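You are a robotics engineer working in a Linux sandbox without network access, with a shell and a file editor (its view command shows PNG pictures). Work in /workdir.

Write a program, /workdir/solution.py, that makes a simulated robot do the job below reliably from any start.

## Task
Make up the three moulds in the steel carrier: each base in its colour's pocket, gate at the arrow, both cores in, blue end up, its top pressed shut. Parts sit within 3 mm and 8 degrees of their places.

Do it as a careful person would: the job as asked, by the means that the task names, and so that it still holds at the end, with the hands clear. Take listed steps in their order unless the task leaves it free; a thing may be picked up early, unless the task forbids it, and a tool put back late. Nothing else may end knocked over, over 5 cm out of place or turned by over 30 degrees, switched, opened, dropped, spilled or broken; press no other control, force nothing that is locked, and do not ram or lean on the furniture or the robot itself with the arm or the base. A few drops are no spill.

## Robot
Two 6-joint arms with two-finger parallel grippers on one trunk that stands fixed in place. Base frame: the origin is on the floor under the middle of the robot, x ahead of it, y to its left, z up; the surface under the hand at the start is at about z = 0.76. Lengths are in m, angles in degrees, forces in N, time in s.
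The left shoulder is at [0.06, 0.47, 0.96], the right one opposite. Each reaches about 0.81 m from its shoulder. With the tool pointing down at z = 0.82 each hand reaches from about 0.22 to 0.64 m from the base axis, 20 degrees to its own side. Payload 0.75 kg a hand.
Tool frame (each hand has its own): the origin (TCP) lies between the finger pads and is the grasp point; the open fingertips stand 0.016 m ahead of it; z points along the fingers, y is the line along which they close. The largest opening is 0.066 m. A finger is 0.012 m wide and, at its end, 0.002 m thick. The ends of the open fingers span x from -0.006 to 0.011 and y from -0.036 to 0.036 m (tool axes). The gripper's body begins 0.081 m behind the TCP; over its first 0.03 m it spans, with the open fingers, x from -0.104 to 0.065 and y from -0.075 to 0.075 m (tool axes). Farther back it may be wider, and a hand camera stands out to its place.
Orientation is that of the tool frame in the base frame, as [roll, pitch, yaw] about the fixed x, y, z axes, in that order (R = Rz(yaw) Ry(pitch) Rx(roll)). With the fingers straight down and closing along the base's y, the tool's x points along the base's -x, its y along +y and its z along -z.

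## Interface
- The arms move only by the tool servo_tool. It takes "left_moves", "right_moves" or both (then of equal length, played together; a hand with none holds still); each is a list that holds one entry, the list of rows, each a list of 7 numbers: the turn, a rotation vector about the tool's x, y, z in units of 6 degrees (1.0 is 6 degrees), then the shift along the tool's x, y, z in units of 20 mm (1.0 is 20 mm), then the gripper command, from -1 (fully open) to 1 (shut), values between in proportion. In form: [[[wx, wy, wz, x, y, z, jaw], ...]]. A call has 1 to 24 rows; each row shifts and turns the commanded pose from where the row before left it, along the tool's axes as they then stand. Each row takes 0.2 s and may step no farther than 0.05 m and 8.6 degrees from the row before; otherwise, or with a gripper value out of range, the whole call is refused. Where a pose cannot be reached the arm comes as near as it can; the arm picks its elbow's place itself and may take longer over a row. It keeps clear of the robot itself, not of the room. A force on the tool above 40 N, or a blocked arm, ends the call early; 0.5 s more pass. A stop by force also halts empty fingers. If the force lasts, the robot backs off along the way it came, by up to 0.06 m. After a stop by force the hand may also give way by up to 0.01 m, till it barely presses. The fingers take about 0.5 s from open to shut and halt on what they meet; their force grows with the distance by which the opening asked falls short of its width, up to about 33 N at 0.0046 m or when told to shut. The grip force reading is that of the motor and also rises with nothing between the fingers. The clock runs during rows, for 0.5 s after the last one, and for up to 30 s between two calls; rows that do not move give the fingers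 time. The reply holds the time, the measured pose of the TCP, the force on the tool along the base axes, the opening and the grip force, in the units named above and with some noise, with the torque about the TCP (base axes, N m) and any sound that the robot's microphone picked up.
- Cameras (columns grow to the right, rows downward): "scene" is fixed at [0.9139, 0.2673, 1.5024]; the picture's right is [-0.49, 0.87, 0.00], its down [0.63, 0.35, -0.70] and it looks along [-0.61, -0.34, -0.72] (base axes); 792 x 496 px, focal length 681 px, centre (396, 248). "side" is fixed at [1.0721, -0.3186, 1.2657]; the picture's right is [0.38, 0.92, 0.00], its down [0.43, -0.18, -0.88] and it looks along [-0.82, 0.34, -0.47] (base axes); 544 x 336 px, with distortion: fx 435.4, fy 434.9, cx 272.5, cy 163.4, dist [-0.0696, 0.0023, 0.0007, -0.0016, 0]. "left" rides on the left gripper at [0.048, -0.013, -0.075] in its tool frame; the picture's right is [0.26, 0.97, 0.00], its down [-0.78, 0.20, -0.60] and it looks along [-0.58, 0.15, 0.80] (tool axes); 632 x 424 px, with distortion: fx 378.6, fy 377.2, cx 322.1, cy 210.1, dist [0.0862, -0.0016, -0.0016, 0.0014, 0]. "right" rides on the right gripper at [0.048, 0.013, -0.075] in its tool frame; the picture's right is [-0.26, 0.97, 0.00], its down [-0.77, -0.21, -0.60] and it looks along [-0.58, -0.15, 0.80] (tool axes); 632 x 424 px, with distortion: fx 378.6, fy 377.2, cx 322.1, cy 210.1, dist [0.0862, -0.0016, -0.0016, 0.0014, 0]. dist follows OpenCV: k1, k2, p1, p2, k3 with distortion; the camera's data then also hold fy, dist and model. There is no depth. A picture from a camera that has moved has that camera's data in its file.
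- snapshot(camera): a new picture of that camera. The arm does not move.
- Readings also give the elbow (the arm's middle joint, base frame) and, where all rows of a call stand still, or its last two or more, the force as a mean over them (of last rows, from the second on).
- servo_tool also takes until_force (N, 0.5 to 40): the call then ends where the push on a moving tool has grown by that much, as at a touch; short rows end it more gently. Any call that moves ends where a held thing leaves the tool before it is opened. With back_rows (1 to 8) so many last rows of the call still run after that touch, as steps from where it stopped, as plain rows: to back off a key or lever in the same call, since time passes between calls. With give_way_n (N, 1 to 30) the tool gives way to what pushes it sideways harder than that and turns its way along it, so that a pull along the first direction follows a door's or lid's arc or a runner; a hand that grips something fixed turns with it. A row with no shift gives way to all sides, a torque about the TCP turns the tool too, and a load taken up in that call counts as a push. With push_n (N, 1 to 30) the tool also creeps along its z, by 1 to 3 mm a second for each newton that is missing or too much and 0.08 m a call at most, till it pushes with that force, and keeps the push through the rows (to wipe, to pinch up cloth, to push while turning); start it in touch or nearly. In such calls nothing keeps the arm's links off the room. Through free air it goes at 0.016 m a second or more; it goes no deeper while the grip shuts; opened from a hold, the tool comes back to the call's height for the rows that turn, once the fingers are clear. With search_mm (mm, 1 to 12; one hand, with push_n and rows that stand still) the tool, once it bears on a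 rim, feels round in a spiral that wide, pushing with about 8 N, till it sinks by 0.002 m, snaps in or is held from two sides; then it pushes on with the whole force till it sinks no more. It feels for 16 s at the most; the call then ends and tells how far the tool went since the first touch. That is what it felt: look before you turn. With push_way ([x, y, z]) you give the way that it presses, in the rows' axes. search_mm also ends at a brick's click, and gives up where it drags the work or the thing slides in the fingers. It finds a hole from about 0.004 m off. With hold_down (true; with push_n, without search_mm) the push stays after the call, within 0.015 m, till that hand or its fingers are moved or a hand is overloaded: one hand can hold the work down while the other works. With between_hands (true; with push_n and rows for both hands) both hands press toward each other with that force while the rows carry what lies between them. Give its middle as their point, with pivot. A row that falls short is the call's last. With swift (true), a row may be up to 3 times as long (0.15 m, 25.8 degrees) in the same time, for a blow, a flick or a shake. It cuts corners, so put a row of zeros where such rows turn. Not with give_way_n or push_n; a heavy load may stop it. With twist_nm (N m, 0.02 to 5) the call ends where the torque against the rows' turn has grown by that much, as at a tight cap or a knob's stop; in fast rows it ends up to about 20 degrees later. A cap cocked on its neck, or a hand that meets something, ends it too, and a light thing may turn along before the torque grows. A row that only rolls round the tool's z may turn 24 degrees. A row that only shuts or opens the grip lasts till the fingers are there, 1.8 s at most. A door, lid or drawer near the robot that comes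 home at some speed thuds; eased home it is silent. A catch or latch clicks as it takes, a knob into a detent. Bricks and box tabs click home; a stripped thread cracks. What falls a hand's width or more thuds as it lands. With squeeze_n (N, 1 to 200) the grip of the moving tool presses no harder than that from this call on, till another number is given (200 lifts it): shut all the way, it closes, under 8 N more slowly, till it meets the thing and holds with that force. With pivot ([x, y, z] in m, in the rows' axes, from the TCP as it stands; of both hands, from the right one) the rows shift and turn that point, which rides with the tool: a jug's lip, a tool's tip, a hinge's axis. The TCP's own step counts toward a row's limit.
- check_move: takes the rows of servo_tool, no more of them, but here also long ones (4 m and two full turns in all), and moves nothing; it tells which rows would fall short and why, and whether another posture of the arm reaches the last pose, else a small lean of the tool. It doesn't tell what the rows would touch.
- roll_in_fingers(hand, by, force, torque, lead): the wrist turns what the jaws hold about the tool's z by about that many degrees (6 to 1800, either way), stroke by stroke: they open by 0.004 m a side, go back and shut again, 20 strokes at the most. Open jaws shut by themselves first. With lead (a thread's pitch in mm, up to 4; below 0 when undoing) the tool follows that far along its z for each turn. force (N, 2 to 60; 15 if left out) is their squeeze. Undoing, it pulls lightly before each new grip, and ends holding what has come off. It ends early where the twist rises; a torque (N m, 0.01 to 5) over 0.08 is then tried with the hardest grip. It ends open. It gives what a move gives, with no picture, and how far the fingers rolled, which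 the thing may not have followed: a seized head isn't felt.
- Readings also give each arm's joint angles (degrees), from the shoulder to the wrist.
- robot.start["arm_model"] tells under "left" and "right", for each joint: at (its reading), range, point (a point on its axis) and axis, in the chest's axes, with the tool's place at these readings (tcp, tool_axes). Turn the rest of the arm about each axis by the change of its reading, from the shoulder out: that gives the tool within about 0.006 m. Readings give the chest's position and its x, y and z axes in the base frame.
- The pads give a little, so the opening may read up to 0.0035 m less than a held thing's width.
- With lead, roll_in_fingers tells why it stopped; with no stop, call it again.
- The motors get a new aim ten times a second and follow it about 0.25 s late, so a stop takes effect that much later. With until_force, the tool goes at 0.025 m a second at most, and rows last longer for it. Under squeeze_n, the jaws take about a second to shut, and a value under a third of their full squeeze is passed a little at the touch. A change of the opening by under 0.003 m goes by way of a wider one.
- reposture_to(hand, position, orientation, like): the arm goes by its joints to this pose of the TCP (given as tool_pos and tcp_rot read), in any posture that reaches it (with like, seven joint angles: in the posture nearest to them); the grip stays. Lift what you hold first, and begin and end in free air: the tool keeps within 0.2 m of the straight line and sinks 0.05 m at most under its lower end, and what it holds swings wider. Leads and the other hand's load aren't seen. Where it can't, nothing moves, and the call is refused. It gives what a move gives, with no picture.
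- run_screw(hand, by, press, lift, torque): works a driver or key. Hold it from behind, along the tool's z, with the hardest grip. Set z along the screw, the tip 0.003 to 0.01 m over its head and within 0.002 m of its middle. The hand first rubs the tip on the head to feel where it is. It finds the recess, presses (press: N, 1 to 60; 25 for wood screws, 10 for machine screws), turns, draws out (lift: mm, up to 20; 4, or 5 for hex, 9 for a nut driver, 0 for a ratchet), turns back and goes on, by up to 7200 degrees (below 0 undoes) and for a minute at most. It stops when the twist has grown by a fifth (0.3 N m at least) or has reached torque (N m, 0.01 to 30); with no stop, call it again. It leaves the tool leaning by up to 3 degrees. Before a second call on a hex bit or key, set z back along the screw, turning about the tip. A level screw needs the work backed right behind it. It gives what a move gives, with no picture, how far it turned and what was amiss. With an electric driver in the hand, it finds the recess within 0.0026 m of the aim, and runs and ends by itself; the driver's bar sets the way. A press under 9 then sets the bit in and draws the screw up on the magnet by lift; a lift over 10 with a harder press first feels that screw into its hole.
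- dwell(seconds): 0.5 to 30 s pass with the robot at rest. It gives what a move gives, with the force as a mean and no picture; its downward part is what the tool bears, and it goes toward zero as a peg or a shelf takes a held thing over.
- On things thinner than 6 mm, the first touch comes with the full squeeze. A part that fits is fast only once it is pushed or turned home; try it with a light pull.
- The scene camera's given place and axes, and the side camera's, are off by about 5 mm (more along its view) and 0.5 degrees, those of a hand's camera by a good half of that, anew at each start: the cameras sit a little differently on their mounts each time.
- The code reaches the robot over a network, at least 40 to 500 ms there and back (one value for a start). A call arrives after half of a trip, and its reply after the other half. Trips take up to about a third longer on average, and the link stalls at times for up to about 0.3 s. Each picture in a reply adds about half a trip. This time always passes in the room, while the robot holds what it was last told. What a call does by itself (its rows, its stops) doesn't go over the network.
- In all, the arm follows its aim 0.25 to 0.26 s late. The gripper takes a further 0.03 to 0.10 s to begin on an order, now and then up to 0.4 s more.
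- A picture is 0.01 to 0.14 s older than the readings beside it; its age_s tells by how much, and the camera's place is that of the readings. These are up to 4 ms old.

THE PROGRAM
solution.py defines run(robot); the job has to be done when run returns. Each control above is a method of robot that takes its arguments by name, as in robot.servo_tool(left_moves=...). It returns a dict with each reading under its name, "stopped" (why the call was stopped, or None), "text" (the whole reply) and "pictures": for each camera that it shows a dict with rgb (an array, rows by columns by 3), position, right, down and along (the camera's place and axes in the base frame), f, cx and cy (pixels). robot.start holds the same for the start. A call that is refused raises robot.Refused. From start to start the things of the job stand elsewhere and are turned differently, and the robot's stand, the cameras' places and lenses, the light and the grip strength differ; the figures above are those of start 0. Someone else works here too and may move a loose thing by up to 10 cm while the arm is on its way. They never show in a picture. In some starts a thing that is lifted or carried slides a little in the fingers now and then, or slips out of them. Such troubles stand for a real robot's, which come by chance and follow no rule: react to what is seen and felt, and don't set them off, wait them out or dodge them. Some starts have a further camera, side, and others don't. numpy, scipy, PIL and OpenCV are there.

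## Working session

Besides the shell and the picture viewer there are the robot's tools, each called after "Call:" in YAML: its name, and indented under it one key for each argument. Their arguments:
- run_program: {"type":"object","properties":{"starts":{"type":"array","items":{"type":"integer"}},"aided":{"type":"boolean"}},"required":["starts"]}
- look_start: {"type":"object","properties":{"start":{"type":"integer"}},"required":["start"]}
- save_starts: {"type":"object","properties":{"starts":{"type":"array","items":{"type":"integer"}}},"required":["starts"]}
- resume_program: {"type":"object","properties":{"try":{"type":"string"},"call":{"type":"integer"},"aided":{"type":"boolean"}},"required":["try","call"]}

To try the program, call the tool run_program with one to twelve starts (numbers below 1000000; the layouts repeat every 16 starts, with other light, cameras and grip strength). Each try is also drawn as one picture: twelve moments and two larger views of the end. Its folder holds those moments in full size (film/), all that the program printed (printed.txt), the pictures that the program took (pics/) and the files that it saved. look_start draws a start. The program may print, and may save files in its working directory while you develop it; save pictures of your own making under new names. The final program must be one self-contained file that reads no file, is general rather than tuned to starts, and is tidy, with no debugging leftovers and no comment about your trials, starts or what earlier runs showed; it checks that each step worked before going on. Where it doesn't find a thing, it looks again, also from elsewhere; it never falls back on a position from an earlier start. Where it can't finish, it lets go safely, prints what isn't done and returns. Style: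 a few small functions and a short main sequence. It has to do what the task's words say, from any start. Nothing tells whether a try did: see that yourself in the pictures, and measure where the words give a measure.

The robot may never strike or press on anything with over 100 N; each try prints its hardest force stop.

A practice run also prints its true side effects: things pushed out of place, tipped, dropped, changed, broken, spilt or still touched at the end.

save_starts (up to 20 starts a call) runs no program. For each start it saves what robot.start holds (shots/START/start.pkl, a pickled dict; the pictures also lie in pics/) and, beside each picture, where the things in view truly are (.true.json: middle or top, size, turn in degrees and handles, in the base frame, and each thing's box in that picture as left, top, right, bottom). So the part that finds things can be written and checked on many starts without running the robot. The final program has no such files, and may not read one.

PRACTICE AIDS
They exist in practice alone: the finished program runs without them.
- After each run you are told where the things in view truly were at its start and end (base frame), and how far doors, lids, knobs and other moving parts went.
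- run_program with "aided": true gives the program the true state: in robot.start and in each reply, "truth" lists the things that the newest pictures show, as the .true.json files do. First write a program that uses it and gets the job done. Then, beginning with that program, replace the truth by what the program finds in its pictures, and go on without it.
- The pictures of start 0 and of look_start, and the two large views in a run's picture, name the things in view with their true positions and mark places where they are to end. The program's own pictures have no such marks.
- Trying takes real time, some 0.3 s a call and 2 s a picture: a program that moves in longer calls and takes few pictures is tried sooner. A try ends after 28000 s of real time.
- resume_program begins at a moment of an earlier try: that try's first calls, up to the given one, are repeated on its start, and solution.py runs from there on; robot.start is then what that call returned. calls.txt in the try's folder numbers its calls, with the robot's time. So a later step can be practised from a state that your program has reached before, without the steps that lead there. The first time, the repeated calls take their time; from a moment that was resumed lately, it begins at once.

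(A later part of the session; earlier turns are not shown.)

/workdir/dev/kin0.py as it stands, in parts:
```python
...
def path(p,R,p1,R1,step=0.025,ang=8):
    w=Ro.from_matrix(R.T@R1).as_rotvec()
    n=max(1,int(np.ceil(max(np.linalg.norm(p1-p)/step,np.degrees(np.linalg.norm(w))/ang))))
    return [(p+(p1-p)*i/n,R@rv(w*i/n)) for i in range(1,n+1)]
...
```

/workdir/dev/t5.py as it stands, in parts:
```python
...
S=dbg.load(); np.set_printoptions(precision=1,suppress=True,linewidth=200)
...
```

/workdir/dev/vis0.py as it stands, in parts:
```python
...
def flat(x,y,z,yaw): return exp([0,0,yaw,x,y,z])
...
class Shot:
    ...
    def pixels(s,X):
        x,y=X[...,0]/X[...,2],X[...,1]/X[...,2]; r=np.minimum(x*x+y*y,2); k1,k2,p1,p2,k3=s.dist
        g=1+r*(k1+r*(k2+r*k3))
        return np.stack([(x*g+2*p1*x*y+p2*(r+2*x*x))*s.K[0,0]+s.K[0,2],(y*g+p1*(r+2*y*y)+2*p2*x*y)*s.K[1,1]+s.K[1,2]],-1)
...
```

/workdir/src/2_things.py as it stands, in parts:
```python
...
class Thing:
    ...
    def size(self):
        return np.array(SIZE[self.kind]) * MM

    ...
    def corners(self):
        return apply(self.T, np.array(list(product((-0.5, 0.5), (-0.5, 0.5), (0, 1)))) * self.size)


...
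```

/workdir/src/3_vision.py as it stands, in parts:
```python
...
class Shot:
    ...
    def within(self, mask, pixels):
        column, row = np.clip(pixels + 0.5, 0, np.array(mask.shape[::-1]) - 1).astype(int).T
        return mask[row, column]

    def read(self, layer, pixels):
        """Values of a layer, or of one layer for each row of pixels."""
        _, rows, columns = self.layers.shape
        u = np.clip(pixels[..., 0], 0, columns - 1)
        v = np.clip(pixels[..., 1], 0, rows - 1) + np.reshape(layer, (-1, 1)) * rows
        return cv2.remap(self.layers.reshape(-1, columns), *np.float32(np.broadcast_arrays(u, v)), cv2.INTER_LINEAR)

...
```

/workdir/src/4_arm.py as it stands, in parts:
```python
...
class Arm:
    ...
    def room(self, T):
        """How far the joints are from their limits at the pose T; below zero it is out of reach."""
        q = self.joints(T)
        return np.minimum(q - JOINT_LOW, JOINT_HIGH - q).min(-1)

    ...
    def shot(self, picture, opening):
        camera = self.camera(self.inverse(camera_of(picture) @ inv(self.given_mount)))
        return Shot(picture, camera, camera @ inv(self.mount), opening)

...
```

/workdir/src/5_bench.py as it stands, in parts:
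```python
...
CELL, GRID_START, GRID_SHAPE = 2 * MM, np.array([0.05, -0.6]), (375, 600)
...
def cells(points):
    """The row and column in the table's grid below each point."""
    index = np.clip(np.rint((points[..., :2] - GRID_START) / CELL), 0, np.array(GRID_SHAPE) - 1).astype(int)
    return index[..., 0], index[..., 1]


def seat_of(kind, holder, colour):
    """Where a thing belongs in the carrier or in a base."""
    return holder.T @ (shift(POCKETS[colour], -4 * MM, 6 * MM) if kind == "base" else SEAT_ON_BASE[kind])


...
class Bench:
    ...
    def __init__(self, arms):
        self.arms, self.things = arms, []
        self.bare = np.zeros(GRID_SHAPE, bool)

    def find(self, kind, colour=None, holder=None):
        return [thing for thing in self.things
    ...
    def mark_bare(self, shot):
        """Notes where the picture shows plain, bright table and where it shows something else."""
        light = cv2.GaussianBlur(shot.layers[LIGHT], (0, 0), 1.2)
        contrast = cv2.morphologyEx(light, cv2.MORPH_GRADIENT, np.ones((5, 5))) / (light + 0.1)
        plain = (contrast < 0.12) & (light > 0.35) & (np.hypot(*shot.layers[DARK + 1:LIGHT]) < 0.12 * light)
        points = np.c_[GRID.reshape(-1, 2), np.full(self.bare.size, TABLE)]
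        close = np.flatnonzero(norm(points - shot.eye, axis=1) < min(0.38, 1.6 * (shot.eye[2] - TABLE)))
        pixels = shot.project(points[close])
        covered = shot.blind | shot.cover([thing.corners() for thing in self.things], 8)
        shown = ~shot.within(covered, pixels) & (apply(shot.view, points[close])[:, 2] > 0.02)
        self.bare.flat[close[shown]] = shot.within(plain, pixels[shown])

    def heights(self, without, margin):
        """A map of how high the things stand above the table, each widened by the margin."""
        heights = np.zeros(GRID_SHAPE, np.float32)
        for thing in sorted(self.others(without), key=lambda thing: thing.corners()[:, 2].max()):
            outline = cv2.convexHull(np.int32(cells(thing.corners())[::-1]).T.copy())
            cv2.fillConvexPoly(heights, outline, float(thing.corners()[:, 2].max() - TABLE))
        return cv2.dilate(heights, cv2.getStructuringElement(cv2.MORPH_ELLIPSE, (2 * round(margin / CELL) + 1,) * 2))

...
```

```bash
cd /workdir; cat src/6_*.py src/7_*.py
```

```text
# ---------------------------------------------------------------- planning

GRIP_HEIGHT = {"base": 15 * MM, "top": 10 * MM, "broad": 25.5 * MM, "narrow": 25.5 * MM}
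PLAY = 10 * MM                                          # how much wider than a thing the fingers open
BODY = np.array([[x, y, z] for x0, x1, half, z in ((-104, -35, 28, -81), (-35, 35, 75, -81), (35, 65, 36, -70))
                 for x in np.linspace(x0, x1, 4) for y in np.linspace(-half, half, 7)]) * MM


@dataclass
class Move:
    """One pick and place. It ends in the thing's seat in the holder or, with none, on a bare spot."""
    cost: float
    thing: Thing
    arm: Arm
    grip: np.ndarray
    width: float
    goal: np.ndarray
    holder: Thing


@cache
def grips(kind):
    """The ways to grip a thing: tool poses in its frame, widths between the fingers and costs."""
    across = {0: turn("z", 90 * DEG), 1: np.eye(4), 2: turn("x", 90 * DEG)}
    found = [(shift(z=GRIP_HEIGHT[kind]) @ across[axis] @ DOWN @ turn("y", pitch * DEG) @ turn("z", flip * DEG)
              @ shift(z=-shallow * MM) @ inv(PAD), SIZE[kind][axis] * MM, 0.1 * shallow + 0.05 * axis)
             for axis, pitch, flip, shallow in product((0, 1) if kind in CORES else (0, 2), range(-180, 180, 5), (0, 180), (0, 2.5))]
    return [np.array(column) for column in zip(*found)]


@cache
def finger_points(opening):
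    """Points on the outside of both fingers, in the tool frame."""
    levels = [(16.5 - up, np.interp(up, (0, 56), (-2, -22)), np.interp(up, (0, 56), (8, 19)), 1.7 + 0.44 * up)
              for up in (0, 5, 11, 18, 28, 40, 56)]
    return np.array([[x, side * (opening / 2 / MM + y), z] for z, x0, x1, thick in levels
                     for x in np.linspace(x0, x1, 3) for y in (0, thick) for side in (-1, 1)]) * MM


def levelled(thing):
    """A thing's pose without the small tilt that is only an error of sight."""
    axis = np.argmax(abs(thing.T[2, :3]))
    up = thing.T[:3, axis] * np.sign(thing.T[2, axis])
    if up[2] < np.cos(5 * DEG):
        return thing.T
    return shift(*thing.middle) @ exp([*np.cross(up, [0, 0, 1]), 0, 0, 0]) @ shift(*-thing.middle) @ thing.T


def grip_costs(bench, kind, T, maps):
    """What each arm's each grip costs on a thing at the pose T; infinite where it cannot be done."""
    poses, widths, extra = grips(kind)
    tools, costs = T @ poses, np.full((len(bench.arms), len(poses)), np.inf)
    tilt = np.arccos(np.clip(-tools[:, 2, 2], -1, 1))
    usable = (tilt < 52 * DEG) & (abs(tools[:, 2, 1]) < 0.3)
    for width in np.unique(widths[usable]):
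        which = np.flatnonzero(usable & (widths == width))
        fingers = apply(tools[which], finger_points(width + PLAY))
        body = apply(tools[which], BODY)
        hit, tight, risky = [[(points[..., 2] < TABLE + heights[cells(points)] + gap).any(1) for points, gap in
                              ((fingers, 0.5 * MM), (body, 8 * MM))] for heights in maps]
        cost = extra[which] + 0.5 * (tilt[which] / (30 * DEG)) ** 2 + 0.4 * np.any(tight, 0) + 0.3 * risky[0] + 1.0 * risky[1]
        for index, arm in enumerate(bench.arms):
            room = np.minimum(arm.room(tools[which]), arm.room(shift(z=0.06) @ tools[which]))
            costs[index, which] = np.where(np.any(hit, 0) | (room < 0), np.inf, cost + 0.4 * np.exp(-room / (6 * DEG)))
    return costs.ravel()


def bare_spots(bench, thing, heights):
    """Places with room to put a thing down, the best for handing it from arm to arm first."""
    room = cv2.distanceTransform(np.uint8(bench.bare & (heights == 0)), cv2.DIST_L2, 5) * CELL
    spare = room - max(norm(thing.size[:2]) / 2, 22 * MM)
    stretch = np.max([norm(GRID - arm.shoulder[:2], axis=2) for arm in bench.arms], 0)
    worth = np.where(spare > 0, 2 * np.minimum(spare, 12 * MM) - np.maximum(stretch, 0.56), -np.inf)
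    spots = []
    while len(spots) < 12 and worth.max() > -0.8:
        best = np.unravel_index(worth.argmax(), GRID_SHAPE)
        spots.append((*GRID[best], 0.3 * np.exp(-spare[best] / (6 * MM))))
        worth[norm(GRID - GRID[best], axis=2) < (12 + 4 * len(spots)) * MM] = -np.inf
    return spots


def plan(bench, thing, holders):
    """The first move of the cheapest way to seat a thing in one of the holders, or None."""
    heights = bench.heights(thing, 2 * MM)
    maps = heights, bench.heights(thing, 6 * MM), np.where(bench.bare, 0, 25 * MM)
    places = [(T, holder, 0.0) for holder in holders for T in twins(thing.kind, seat_of(thing.kind, holder, thing.colour))]
    seats, start = len(places), grip_costs(bench, thing.kind, levelled(thing), maps)
    costs = [1.5 * grip_costs(bench, thing.kind, T, maps) for T, _, _ in places]
    if np.min(start + costs) > 1:
        faces = FACES[:1] if thing.T[2, 2] > 0.9 else FACES[:5]
        places += [(resting(thing.kind, x, y, yaw * DEG, face), None, crowded) for (x, y, crowded), yaw, face
                   in product(bare_spots(bench, thing, heights), range(0, 360, 30), faces)]
        costs += [crowded + grip_costs(bench, thing.kind, T, maps) for T, _, crowded in places[seats:]]
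    costs = np.array(costs)
    remaining = np.r_[np.zeros(seats), np.full(len(places) - seats, np.inf)]
    for _ in range(3):
        remaining[seats:] = 1 + (costs[seats:] + (costs + remaining[:, None]).min(0)).min(1)
    totals = 1 + start + costs + remaining[:, None]
    place, choice = np.unravel_index(totals.argmin(), totals.shape)
    arm, grip = divmod(choice, len(grips(thing.kind)[0]))
    if np.isfinite(totals.min()):
        return Move(totals.min(), thing, bench.arms[arm], *(column[grip] for column in grips(thing.kind)[:2]), *places[place][:2])


# ---------------------------------------------------------------- the job

ENTRY = {"base": 8 * MM, "top": 13 * MM, "broad": 19 * MM, "narrow": 19 * MM}    # depth of each seat


def travel(bench, arm, T):
    """Brings the tool above the pose T, passing over everything with what it holds."""
    for other in bench.arms:
        if other is not arm:
            other.park()
    hanging = finger_points(WIDE_OPEN) if arm.held is None else replace(arm.held, T=arm.in_hand).corners()
    z = bench.travel_height() - min((hanging @ tool[2, :3]).min() for tool in (arm.tool, T))
    return arm.rise(z) and arm.go(shift(z=max(z - T[2, 3], 0)) @ T, 30 * MM)


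def pick(bench, move):
    """Looks closely at the thing and, if it is as planned, grips it. Tells whether it is held."""
    arm, planned = move.arm, levelled(move.thing)
    arm.jaw = WIDE_OPEN
    travel(bench, arm, shift(z=55 * MM) @ planned @ move.grip @ shift(move.thing.size[1] / 2))
    thing = bench.identify(bench.look(arm), move.thing)
    if thing is None or thing.kind != move.thing.kind or np.any(np.greater(apart(thing.T, planned), (10 * MM, 12 * DEG))):
        return False
    arm.jaw = min(move.width + PLAY, WIDE_OPEN)
    depth = thing.corners()[:, 2].max() - (levelled(thing) @ move.grip @ PAD)[2, 3] + 6 * MM
    arm.go(shift(z=depth + 10 * MM) @ levelled(thing) @ move.grip)
    bench.look(arm)
    if thing not in bench.things or thing.score < 0.55:
        return False
    target = levelled(thing) @ move.grip
    arm.settle(shift(z=depth + 4 * MM) @ target, 1.2 * MM)
    arm.go(target, 8 * MM)
    arm.settle(target, 1.0 * MM, 2)
    if arm.tool[2, 3] > target[2, 3] + 4 * MM:
        return False
    arm.open_to(0)
    if not -5 * MM < arm.opening - move.width < 2 * MM:
        arm.open_to(move.width + PLAY)
        return False
    arm.held, arm.in_hand, thing.seen_from = thing, inv(arm.tool) @ levelled(thing), Thing.seen_from
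    return True


def holding(arm, width):
    return arm.opening > width - 6 * MM


def release(bench, arm, width):
    thing, arm.held = arm.held, None
    thing.T = arm.tool @ arm.in_hand
    arm.open_to(width + PLAY)
    arm.go(shift(z=30 * MM) @ arm.tool, 10 * MM)
    arm.jaw = WIDE_OPEN
    arm.go(shift(z=25 * MM) @ arm.tool @ shift(thing.size[1] / 2))


def place(bench, move):
    """Carries the held thing to its goal and lets it go there."""
    arm, thing = move.arm, move.arm.held
    entry = ENTRY[thing.kind] if move.holder else 0
    relative = inv(move.holder.T) @ move.goal if move.holder else move.goal

    def target(above):
        return shift(z=above) @ (move.holder.T @ relative if move.holder else relative) @ inv(arm.in_hand)

    arm.go(shift(z=30 * MM) @ arm.tool, 10 * MM)
    bench.look(arm)
    travel(bench, arm, target(entry + 20 * MM))
    if holding(arm, move.width):
        bench.look(arm)
        for attempt in range(4):
            arm.go(target(entry + 7 * MM))
            if move.holder:
                bench.look(arm)
            arm.settle(target(entry + 3 * MM), 0.7 * MM if move.holder else 2 * MM)
            if not move.holder:
                break
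            arm.go(target(entry - 4 * MM), 5 * MM, free=False)
            arm.go(target(entry - 6 * MM), 5 * MM, free=False)
            if arm.tool[2, 3] < target(entry - 2.5 * MM)[2, 3]:
                break
        aside = shift(*(arm.tool - target(0))[:2, 3])
        arm.go(aside @ target(-2 * MM), 5 * MM, free=False)
        arm.go(aside @ target(-3 * MM), 5 * MM, free=False)
    release(bench, arm, move.width)
    shot = bench.look(arm)
    if move.holder:
        scene = bench.others(thing)
        seated = fit(shot, [replace(thing, T=move.holder.T @ relative)], scene, SNUG, reaches=(5, 3, 3))
        loose = fit(shot, [thing], scene, LOOSE)
        thing.T, thing.holder = (seated.T, move.holder) if seated.score > 0.6 else (loose.T, None)
        bench.things = scene + [thing]


def open_seats(bench):
    """The loose things that are next in turn, each with the holders that it may go in."""
    carrier, bases = bench.find("carrier"), [base for base in bench.find("base") if base.holder]
    stages = [[(base, carrier) for base in bench.find("base")],
              [(core, [base for base in bases if not bench.find(kind, holder=base)]) for kind in CORES for core in bench.find(kind)],
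              [(top, [base for base in bases if base.colour == top.colour and all(bench.find(kind, holder=base) for kind in CORES)])
               for top in bench.find("top")]]
    return [[(thing, holders) for thing, holders in stage if holders and thing.holder is None] for stage in stages]


def next_move(bench):
    for stage in open_seats(bench):
        moves = [move for thing, holders in stage if (move := plan(bench, thing, holders))]
        if moves:
            return min(moves, key=lambda move: move.cost)


def run(robot):
    arms = [Arm(robot, "left"), Arm(robot, "right")]
    bench = Bench(arms)
    for arm, picture in survey(arms):
        bench.update(arm.shot(picture, WIDE_OPEN))
    for _ in range(ROUNDS):
        move = next_move(bench)
        if move is None:
            break
        if pick(bench, move):
            place(bench, move)
    for arm in arms:
        arm.park()


ROUNDS = 60
```

```bash
cd /workdir; cat dev/dbg.py dev/hook.py dev/sheet.py dev/t5.py; ls runs; ls shots/0
```

```text
import numpy as np,cv2,sys,glob,types
def load(parts='1_ 2_ 3_ 4_ 5_ 6_ 7_'.split()):
    m=types.ModuleType('sol'); sys.modules['sol']=m
    for f in sorted(glob.glob('/workdir/src/*.py')):
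        if f.split('/')[-1][:2] in parts: exec(compile(open(f).read(),f,'exec'),m.__dict__)
    return m
def overlay(S,shot,things,k=1.5,blind=True):
    im=cv2.resize(shot.picture['rgb'],None,fx=k,fy=k,interpolation=cv2.INTER_CUBIC)
    if blind: cv2.drawContours(im,[np.int32(c*k) for c in cv2.findContours(np.uint8(~shot.blind),cv2.RETR_LIST,cv2.CHAIN_APPROX_SIMPLE)[0]],-1,(90,90,0),1)
    for t in things:
        X,_,_,vis=S.outlines(shot,[t],[u for u in things if u is not t])
        if not len(X): continue
        px=(shot.project(X)+.5)*k-.5
        for p in px: cv2.circle(im,tuple(np.int32(p*16)),12,(0,255,0),-1,cv2.LINE_AA,4)
        cv2.putText(im,'%s %.2f'%(t.kind[:2],t.score),tuple(np.int32(px.mean(0))),0,.45,(255,255,0),1,cv2.LINE_AA)
    return im
def truth_things(S,tr):
    out=[]
    for t in tr:
        n=t['name'].split(); kind={'carrier':'carrier','base':'base','top':'top'}.get(n[-1]) or (n[0] if n[-1]=='core' else None)
        if kind: out.append((kind,n[0],np.array(t['centre']),t.get('yaw'),t.get('tilt')))
    return out
def compare(S,t,TT):
    c=[u for u in TT]; u=min(c,key=lambda u:np.linalg.norm(u[2]-t.middle)+0.03*((u[0] in S.CORES)!=(t.kind in S.CORES)))
    yaw=np.degrees(np.arctan2(t.T[1,0],t.T[0,0])); per=180 if t.kind in S.CORES else 360; dy=(yaw-(u[3] or 0)+per/2)%per-per/2
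    tilt=np.degrees(np.arccos(np.clip(t.T[2,2],-1,1)))
    return u,(t.middle-u[2])*1000,dy,tilt
"""development wrapper: logs what the program does"""
import sys;sys.path.insert(0,'/workdir/dev')
import dbg,pickle,numpy as np,time,cv2,os,traceback
np.set_printoptions(precision=1,suppress=True,linewidth=220,sign=' ')
def install(S,robot):
    f=open('log.txt','w',buffering=1); os.makedirs('o',exist_ok=True); st=dict(n=0,clock=0,truth=None,calls=0)
    def P(*a): print('%4d'%st['clock'],*a,file=f)
    def d(t): 
        return '%s/%s %s y%.0f t%.0f s%.2f%s'%(t.kind,t.colour[:2],(t.middle-[0,0,S.TABLE])*1000,np.degrees(np.arctan2(t.T[1,0],t.T[0,0])),np.degrees(np.arccos(np.clip(t.T[2,2],-1,1))),t.score,' in '+t.holder.colour if t.holder else ' sunk'*(t.seen_from>S.TABLE))
    def rel(A,B): return S.log(S.inv(A)@B)*([57.3]*3+[1000]*3)
    def wrap(o,name,after=None,before=None):
        g=getattr(o,name)
        def h(*a,**k):
            b=before(*a,**k) if before else None
            r=g(*a,**k)
            if after: after(r,b,*a,**k)
            return r
        setattr(o,name,h)
    def take(r,b,a,reply):
        st['clock']=reply['clock']
        if reply.get('stopped'): P('   STOP',reply['stopped'])
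        for l in reply.get('text','').split('\n'):
            if any(w in l.lower() for w in('sound','click','thud','short','slid','slip')): P('   TEXT',l[:200])
    wrap(S.Arm,'take',take)
    def go(r,b,a,T,*x,**k):
        t=a.tool; P('    go',a.side[0],'z%.1f'%((T[2,3]-S.TABLE)*1000),'err',(t-T)[:3,3]*1000,'%.1f'%np.degrees(S.apart(t,T)[1]),'F',np.array(a.reply[a.side+'_wrist_force']),'w%.1f'%(a.opening*1000),'' if k.get('free',True) else 'contact')
    wrap(S.Arm,'go',go)
    wrap(S.Arm,'open_to',lambda r,b,a,w:P('    jaw %.1f -> %.1f F%.0f'%(w*1000,a.opening*1000,a.reply[a.side+'_finger_force'])))
    def upd0(B,shot,held=None): return {t:t.T.copy() for t in B.things}
    def upd(r,old,B,shot,held=None):
        st['n']+=1; cv2.imwrite('o/%03d.jpg'%st['n'],dbg.overlay(S,shot,B.things,1.25)[...,::-1])
        P('  look',st['n'],' '.join('%s%s %.2f%s'%(t.kind[:2],t.colour[:2],t.score,(t.T-old[t])[:3,3]*1000) for t in B.things if t in old and not np.allclose(t.T,old[t]) and (t.kind=='carrier' or np.linalg.norm(shot.tool[:2,3]-t.middle[:2])<0.05)))
        for t in B.things:
            if t not in old: P('    NEW',d(t))
        for t in old:
            if t not in B.things: P('    LOST',d(t))
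        st['B']=B
    wrap(S.Bench,'update',upd,upd0)
    wrap(S.Bench,'follow_held',lambda r,b,B,a,shot:P('    held %.2f'%a.held.score,(a.in_hand-b)[:3,3]*1000,rel(b,a.in_hand)[:3]),lambda B,a,shot:a.in_hand.copy())
    wrap(S.Bench,'identify',lambda r,b,B,shot,t:P('    identify',d(r) if r else None,'same' if r is t else ''))
    def cal(r,b,arms,si):
        n=len(si); r=r[:6*n].reshape(n,6); P('calib',[sum(s[0] is a for s in si) for a in arms],'med',np.median(abs(r),0),'out',int((abs(r).max(1)>5).sum()))
        for a in arms: P('  ',a.side,'%.2f'%a.mount_score,a.errors*np.r_[[57.3]*12,[1000]*6])
    wrap(S,'calibrate',cal)
    wrap(S,'survey',lambda r,b,arms:pickle.dump(dict(start=robot.start,pics=[(a.side,p) for a,p in r]),open('survey.pkl','wb')))
    def nm(m,b,B):
        try: pickle.dump(dict(things=[{**t.__dict__,'holder':B.things.index(t.holder) if t.holder else None} for t in B.things],bare=B.bare,arms=[(a.errors,a.mount) for a in B.arms]),open('o/state%03d.pkl'%st['n'],'wb'))
        except Exception as e: P('nostate',e)
        if m is None: P('NO MOVE'); return
        t=m.thing.T@m.grip; g=m.goal@m.grip
        P('MOVE',m.arm.side,d(m.thing),'->',m.holder.colour if m.holder else 'spot',m.goal[:2,3]*1000,'cost %.2f'%m.cost,'tilt %.0f %.0f'%tuple(np.degrees(np.arccos(np.clip([-t[2,2],-g[2,2]],-1,1)))),'w%.0f'%(m.width*1000),'q',np.degrees(m.arm.joints(g)).round(),'cpu %.1f'%(time.process_time()-b))
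    wrap(S,'next_move',nm,lambda B:time.process_time())
    wrap(S,'pick',lambda r,b,B,m:P('  picked' if r else '  NOT PICKED'))
    def pl(r,t,B,m):
        P('  PLACED' if t.holder is m.holder and t in B.things else '  NOT PLACED',d(t),rel(S.seat_of(t.kind,m.holder,t.colour),t.T) if m.holder else rel(m.goal,t.T))
    wrap(S,'place',pl,lambda B,m:m.arm.held)
    S.P=P; S.d=d; S.rel=rel; S.wrap=wrap; S.st=st
    return st
def run(robot,setup=None):
    S=dbg.load(); st=install(S,robot)
    if setup: setup(S)
    try: S.run(robot)
    except Exception: S.P(traceback.format_exc()); print(traceback.format_exc()[-600:])
    for t in st['B'].things: S.P('END',S.d(t))
    print('seated',sum(t.holder is not None for t in st['B'].things),'cpu %.0f'%time.process_time())
import cv2,numpy as np
def sheet(ims,cols,name,scale=1):
    ims=[cv2.resize(i,None,fx=scale,fy=scale,interpolation=cv2.INTER_AREA if scale<1 else cv2.INTER_CUBIC) for i in ims]
    H=max(i.shape[0] for i in ims);W=max(i.shape[1] for i in ims)
    ims=[cv2.copyMakeBorder(i,0,H-i.shape[0],0,W-i.shape[1],0) for i in ims]
    while len(ims)%cols: ims.append(ims[0]*0)
    cv2.imwrite(name,np.vstack([np.hstack(ims[i:i+cols]) for i in range(0,len(ims),cols)])[...,::-1])
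import sys;sys.path.insert(0,'/workdir/dev')
import dbg,pickle,numpy as np,time,glob,json,cv2
from sheet import sheet
S=dbg.load(); np.set_printoptions(precision=1,suppress=True,linewidth=200)
ims=[]
for f in sorted(glob.glob(sys.argv[1]+'/survey.pkl')):
    d=pickle.load(open(f,'rb')); s=int(f.split('start')[1].split('/')[0])%16; tr=[]
    for c in('scene','left','right','side'):
        try: tr+=json.load(open(f'shots/{s}/pics/000_{c}.true.json'))['things']
        except FileNotFoundError: pass
    TT=dbg.truth_things(S,tr)
    class R: start=d['start']
    A={h:S.Arm(R,h) for h in('left','right')}; si=[]
    for h,p in d['pics']:
        a=A[h]; a.q=a.inverse(S.camera_of(p)@S.inv(a.given_mount)); shot=a.shot(p,0.066); tool,sc=S.fit_fingers(shot,0.066)
        if sc>a.mount_score: a.mount,a.mount_score=S.inv(shot.view@tool),sc
        si+=[S.sighting(a,shot,t) for t in S.discover(shot,[],S.POCKETS,S.spread(4,20,20,20),False)]
    S.calibrate(list(A.values()),si); t0=time.time(); B=S.Bench(list(A.values()))
    for h,p in d['pics']: B.update(A[h].shot(p,0.066))
    print(s,len(si),len(B.things),B.missing(),'cpu %.1f'%(time.time()-t0),end=' ')
    for t in B.things:
        u,dd,dy,tilt=dbg.compare(S,t,TT)
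        if u[0]!=t.kind or np.linalg.norm(dd)>12 or (abs(dy)>8 and not u[4]) or abs(dd[2])>2.5 or abs(tilt-(u[4] or 0))>10: print('|',t.kind,u[0],u[4],'%.2f'%t.score,dd,round(dy),round(tilt),end=' ')
    t0=time.time(); m=S.next_move(B); print('plan %.1f'%(time.time()-t0),m and (m.thing.kind,m.arm.side,round(m.cost,2)))
    im=np.dstack([B.bare*200,B.bare*200,B.heights(None,0.002)*7000]).astype(np.uint8)
    for x,y,_ in S.bare_spots(B,B.find('broad')[0],B.heights(None,.002)): r,c=S.cells(np.array([x,y])); cv2.circle(im,(int(c),int(r)),2,(255,0,0),-1)
    ims.append(im[::-1,::-1][40:320,50:550])
sheet(ims,2 if len(ims)<5 else 3,'v/z.png',1.2 if len(ims)<5 else 1)
002_start9
003_start0
004_start10
004_start4
005_start0
005_start10
005_start11
005_start4
005_start5
005_start9
006_start0
006_start11
006_start3
006_start9
007_start3
pics
start.pkl
```

```bash
cd /workdir; python3 - <<'E'
import re
p='src/5_bench.py'; s=open(p).read()
s=s.replace("""        self.bare = np.zeros(GRID_SHAPE, bool)
""","""        self.bare = np.zeros(GRID_SHAPE, bool)
        self.table = np.zeros(GRID_SHAPE, np.uint8)     # where things have stood, and all between
""")
s=s.replace("""        self.bare.flat[close[shown]] = shot.within(plain, pixels[shown])
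""","""        self.bare.flat[close[shown]] = shot.within(plain, pixels[shown])
        if self.things:
            cv2.fillConvexPoly(self.table, grid_outline(np.concatenate([thing.corners() for thing in self.things])), 1)
""")
s=s.replace("""def seat_of(""","""def grid_outline(points):
    return cv2.convexHull(np.int32(cells(points)[::-1]).T.copy())


def seat_of(""")
s=s.replace("""            outline = cv2.convexHull(np.int32(cells(thing.corners())[::-1]).T.copy())
            cv2.fillConvexPoly(heights, outline, float(""","""            cv2.fillConvexPoly(heights, grid_outline(thing.corners()), float(""")
open(p,'w').write(s)
p='src/6_plan.py'; s=open(p).read()
s=s.replace('''    room = cv2.distanceTransform(np.uint8(bench.bare & (heights == 0)), cv2.DIST_L2, 5) * CELL
    spare = room - max(norm(thing.size[:2]) / 2, 22 * MM)
''','''    def room(mask):
        return cv2.distanceTransform(np.uint8(mask), cv2.DIST_L2, 5) * CELL

    regions = cv2.connectedComponents(np.uint8(room(bench.bare | (bench.heights(None, 20 * MM) > 0)) > 10 * MM))[1]
    table = (regions == regions[cells(thing.middle)]) & (room(bench.table) > thing.size[1] / 2)
    spare = table * room(bench.bare & (heights == 0)) - max(norm(thing.size[:2]) / 2, 22 * MM)
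''')
open(p,'w').write(s)
E
python3 dev/t5.py 'runs/006*'
cat > solution.py <<'E'
import sys;sys.path.insert(0,'/workdir/dev')
import hook
def setup(S): S.ROUNDS=6
def run(robot): hook.run(robot,setup)
E
```

```text
0 30 13 [] cpu 5.0 | narrow narrow 0 0.69 [ 3.2  7.7 -4. ] 1 1 plan 0.2 ('base', 'left', np.float64(1.78))
11 17 13 [] cpu 5.2 plan 0.0 ('base', 'left', np.float64(1.76))
3 15 12 ['purple'] cpu 4.6 plan 0.0 ('base', 'left', np.float64(1.76))
9 22 13 [] cpu 5.2 plan 0.0 ('base', 'left', np.float64(1.76))
```

View /workdir/v/z.png

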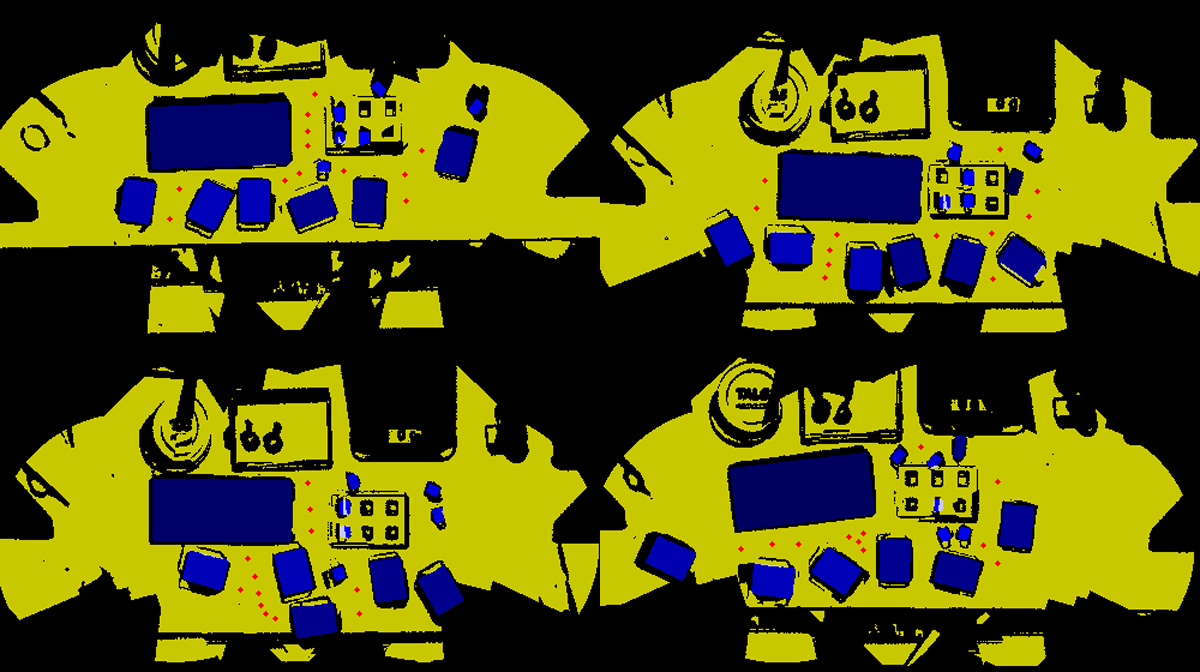

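Call:
run_program:
  starts: [0,4]

```text
start 0: the program ran to its end; ended at 377 s after 195 calls; force stops 0; side effects: none; picture: runs/008_start0/film.png
truly, at the start (base frame, m): steel mould carrier middle [0.496, 0.126, 0.767], turned -89.0 degrees; pink mould base middle [0.379, 0.142, 0.774], turned 63.0 degrees; broad blue-tipped core middle [0.526, -0.075, 0.781], turned -90.0 degrees; narrow blue-tipped core middle [0.486, -0.075, 0.781], turned -90.0 degrees; brown mould base middle [0.386, 0.068, 0.774], turned -90.0 degrees; broad blue-tipped core middle [0.569, -0.142, 0.776], turned 137.0 degrees; narrow blue-tipped core middle [0.486, -0.115, 0.781], turned -90.0 degrees; purple mould base middle [0.389, 0.263, 0.774], turned -100.0 degrees; broad blue-tipped core middle [0.535, -0.303, 0.776], turned -128.0 degrees; narrow blue-tipped core middle [0.44, -0.047, 0.776], turned -11.0 degrees; pink mould top middle [0.459, -0.266, 0.77], turned -105.0 degrees; brown mould top middle [0.374, -0.028, 0.77], turned 20.0 degrees; purple mould top middle [0.382, -0.122, 0.77], turned -94.0 degrees; core stand middle [0.506, -0.115, 0.767], turned -90.0 degrees; bench scale tare button middle [0.634, -0.225, 0.779], slid to -0.0 (shut 0.0, open 0.002)
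truly, at the end (base frame, m): steel mould carrier middle [0.496, 0.126, 0.767], turned -89.0 degrees; pink mould base middle [0.49, 0.2, 0.78], turned -89.0 degrees; broad blue-tipped core middle [0.526, -0.075, 0.781], turned -90.0 degrees; narrow blue-tipped core middle [0.348, 0.043, 0.776], turned -61.0 degrees; brown mould base middle [0.491, 0.126, 0.784], turned -89.0 degrees; broad blue-tipped core middle [0.569, -0.142, 0.776], turned 137.0 degrees; narrow blue-tipped core middle [0.486, -0.115, 0.781], turned -90.0 degrees; purple mould base middle [0.494, 0.052, 0.78], turned -89.0 degrees; broad blue-tipped core middle [0.535, -0.303, 0.776], turned -128.0 degrees; narrow blue-tipped core middle [0.475, 0.2, 0.79], turned -88.0 degrees; pink mould top middle [0.459, -0.266, 0.77], turned -105.0 degrees; brown mould top middle [0.374, -0.028, 0.77], turned 20.0 degrees; purple mould top middle [0.382, -0.122, 0.77], turned -94.0 degrees; core stand middle [0.506, -0.115, 0.767], turned -90.0 degrees; rubber stamp middle [0.64, -0.34, 0.796], turned -84.0 degrees; bench scale tare button middle [0.634, -0.225, 0.779], slid to -0.0 (shut 0.0, open 0.002)
truly, parts that move: bench scale tare button slides from 0 (shut) to 2 (open) mm: -0 at the start, -0 to -0 on the way, -0 at the end
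seated 4 cpu 49

start 4: the program ran to its end; ended at 331 s after 168 calls; force stops 0; side effects: none; picture: runs/008_start4/film.png
truly, at the start (base frame, m): steel mould carrier middle [0.455, 0.178, 0.767], turned -92.0 degrees; pink mould base middle [0.313, 0.22, 0.774], turned -86.0 degrees; broad blue-tipped core middle [0.476, -0.025, 0.781], turned -90.0 degrees; narrow blue-tipped core middle [0.49, 0.031, 0.776], turned -95.0 degrees; brown mould base middle [0.317, 0.113, 0.774], turned -10.0 degrees; broad blue-tipped core middle [0.519, -0.061, 0.776], turned -11.0 degrees; narrow blue-tipped core middle [0.436, -0.065, 0.781], turned -90.0 degrees; purple mould base middle [0.398, 0.367, 0.774], turned -94.0 degrees; broad blue-tipped core middle [0.442, -0.178, 0.776], turned 45.0 degrees; narrow blue-tipped core middle [0.373, -0.072, 0.776], turned -70.0 degrees; pink mould top middle [0.352, -0.176, 0.77], turned 42.0 degrees; brown mould top middle [0.328, 0.018, 0.77], turned -95.0 degrees; purple mould top middle [0.315, -0.086, 0.77], turned -96.0 degrees; core stand middle [0.456, -0.065, 0.767], turned -90.0 degrees; wax ring middle [0.596, 0.131, 0.767], turned -82.0 degrees; wax ring middle [0.591, 0.09, 0.767], turned -104.0 degrees
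truly, at the end (base frame, m): steel mould carrier middle [0.455, 0.178, 0.767], turned -92.0 degrees; pink mould base middle [0.454, 0.253, 0.78], turned -92.0 degrees; broad blue-tipped core middle [0.475, -0.026, 0.781], turned -92.0 degrees; narrow blue-tipped core middle [0.49, 0.031, 0.776], turned -95.0 degrees; brown mould base middle [0.451, 0.179, 0.78], turned -91.0 degrees; broad blue-tipped core middle [0.519, -0.061, 0.776], turned -11.0 degrees; narrow blue-tipped core middle [0.44, 0.243, 0.798], turned 83.0 degrees; purple mould base middle [0.398, 0.367, 0.774], turned -94.0 degrees; broad blue-tipped core middle [0.442, -0.178, 0.776], turned 45.0 degrees; narrow blue-tipped core middle [0.436, 0.179, 0.79], turned -90.0 degrees; pink mould top middle [0.352, -0.176, 0.77], turned 42.0 degrees; brown mould top middle [0.328, 0.018, 0.77], turned -95.0 degrees; purple mould top middle [0.315, -0.086, 0.77], turned -96.0 degrees; rubber stamp middle [0.59, -0.29, 0.796], turned -84.0 degrees; core stand middle [0.455, -0.065, 0.767], turned -91.0 degrees; talc tin lid middle [0.595, 0.25, 0.778], turned -90.0 degrees
truly, parts that move: bench scale tare button slides from 0 (shut) to 2 (open) mm: -0 at the start, -0 to -0 on the way, -0 at the end
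seated 3 cpu 48
```

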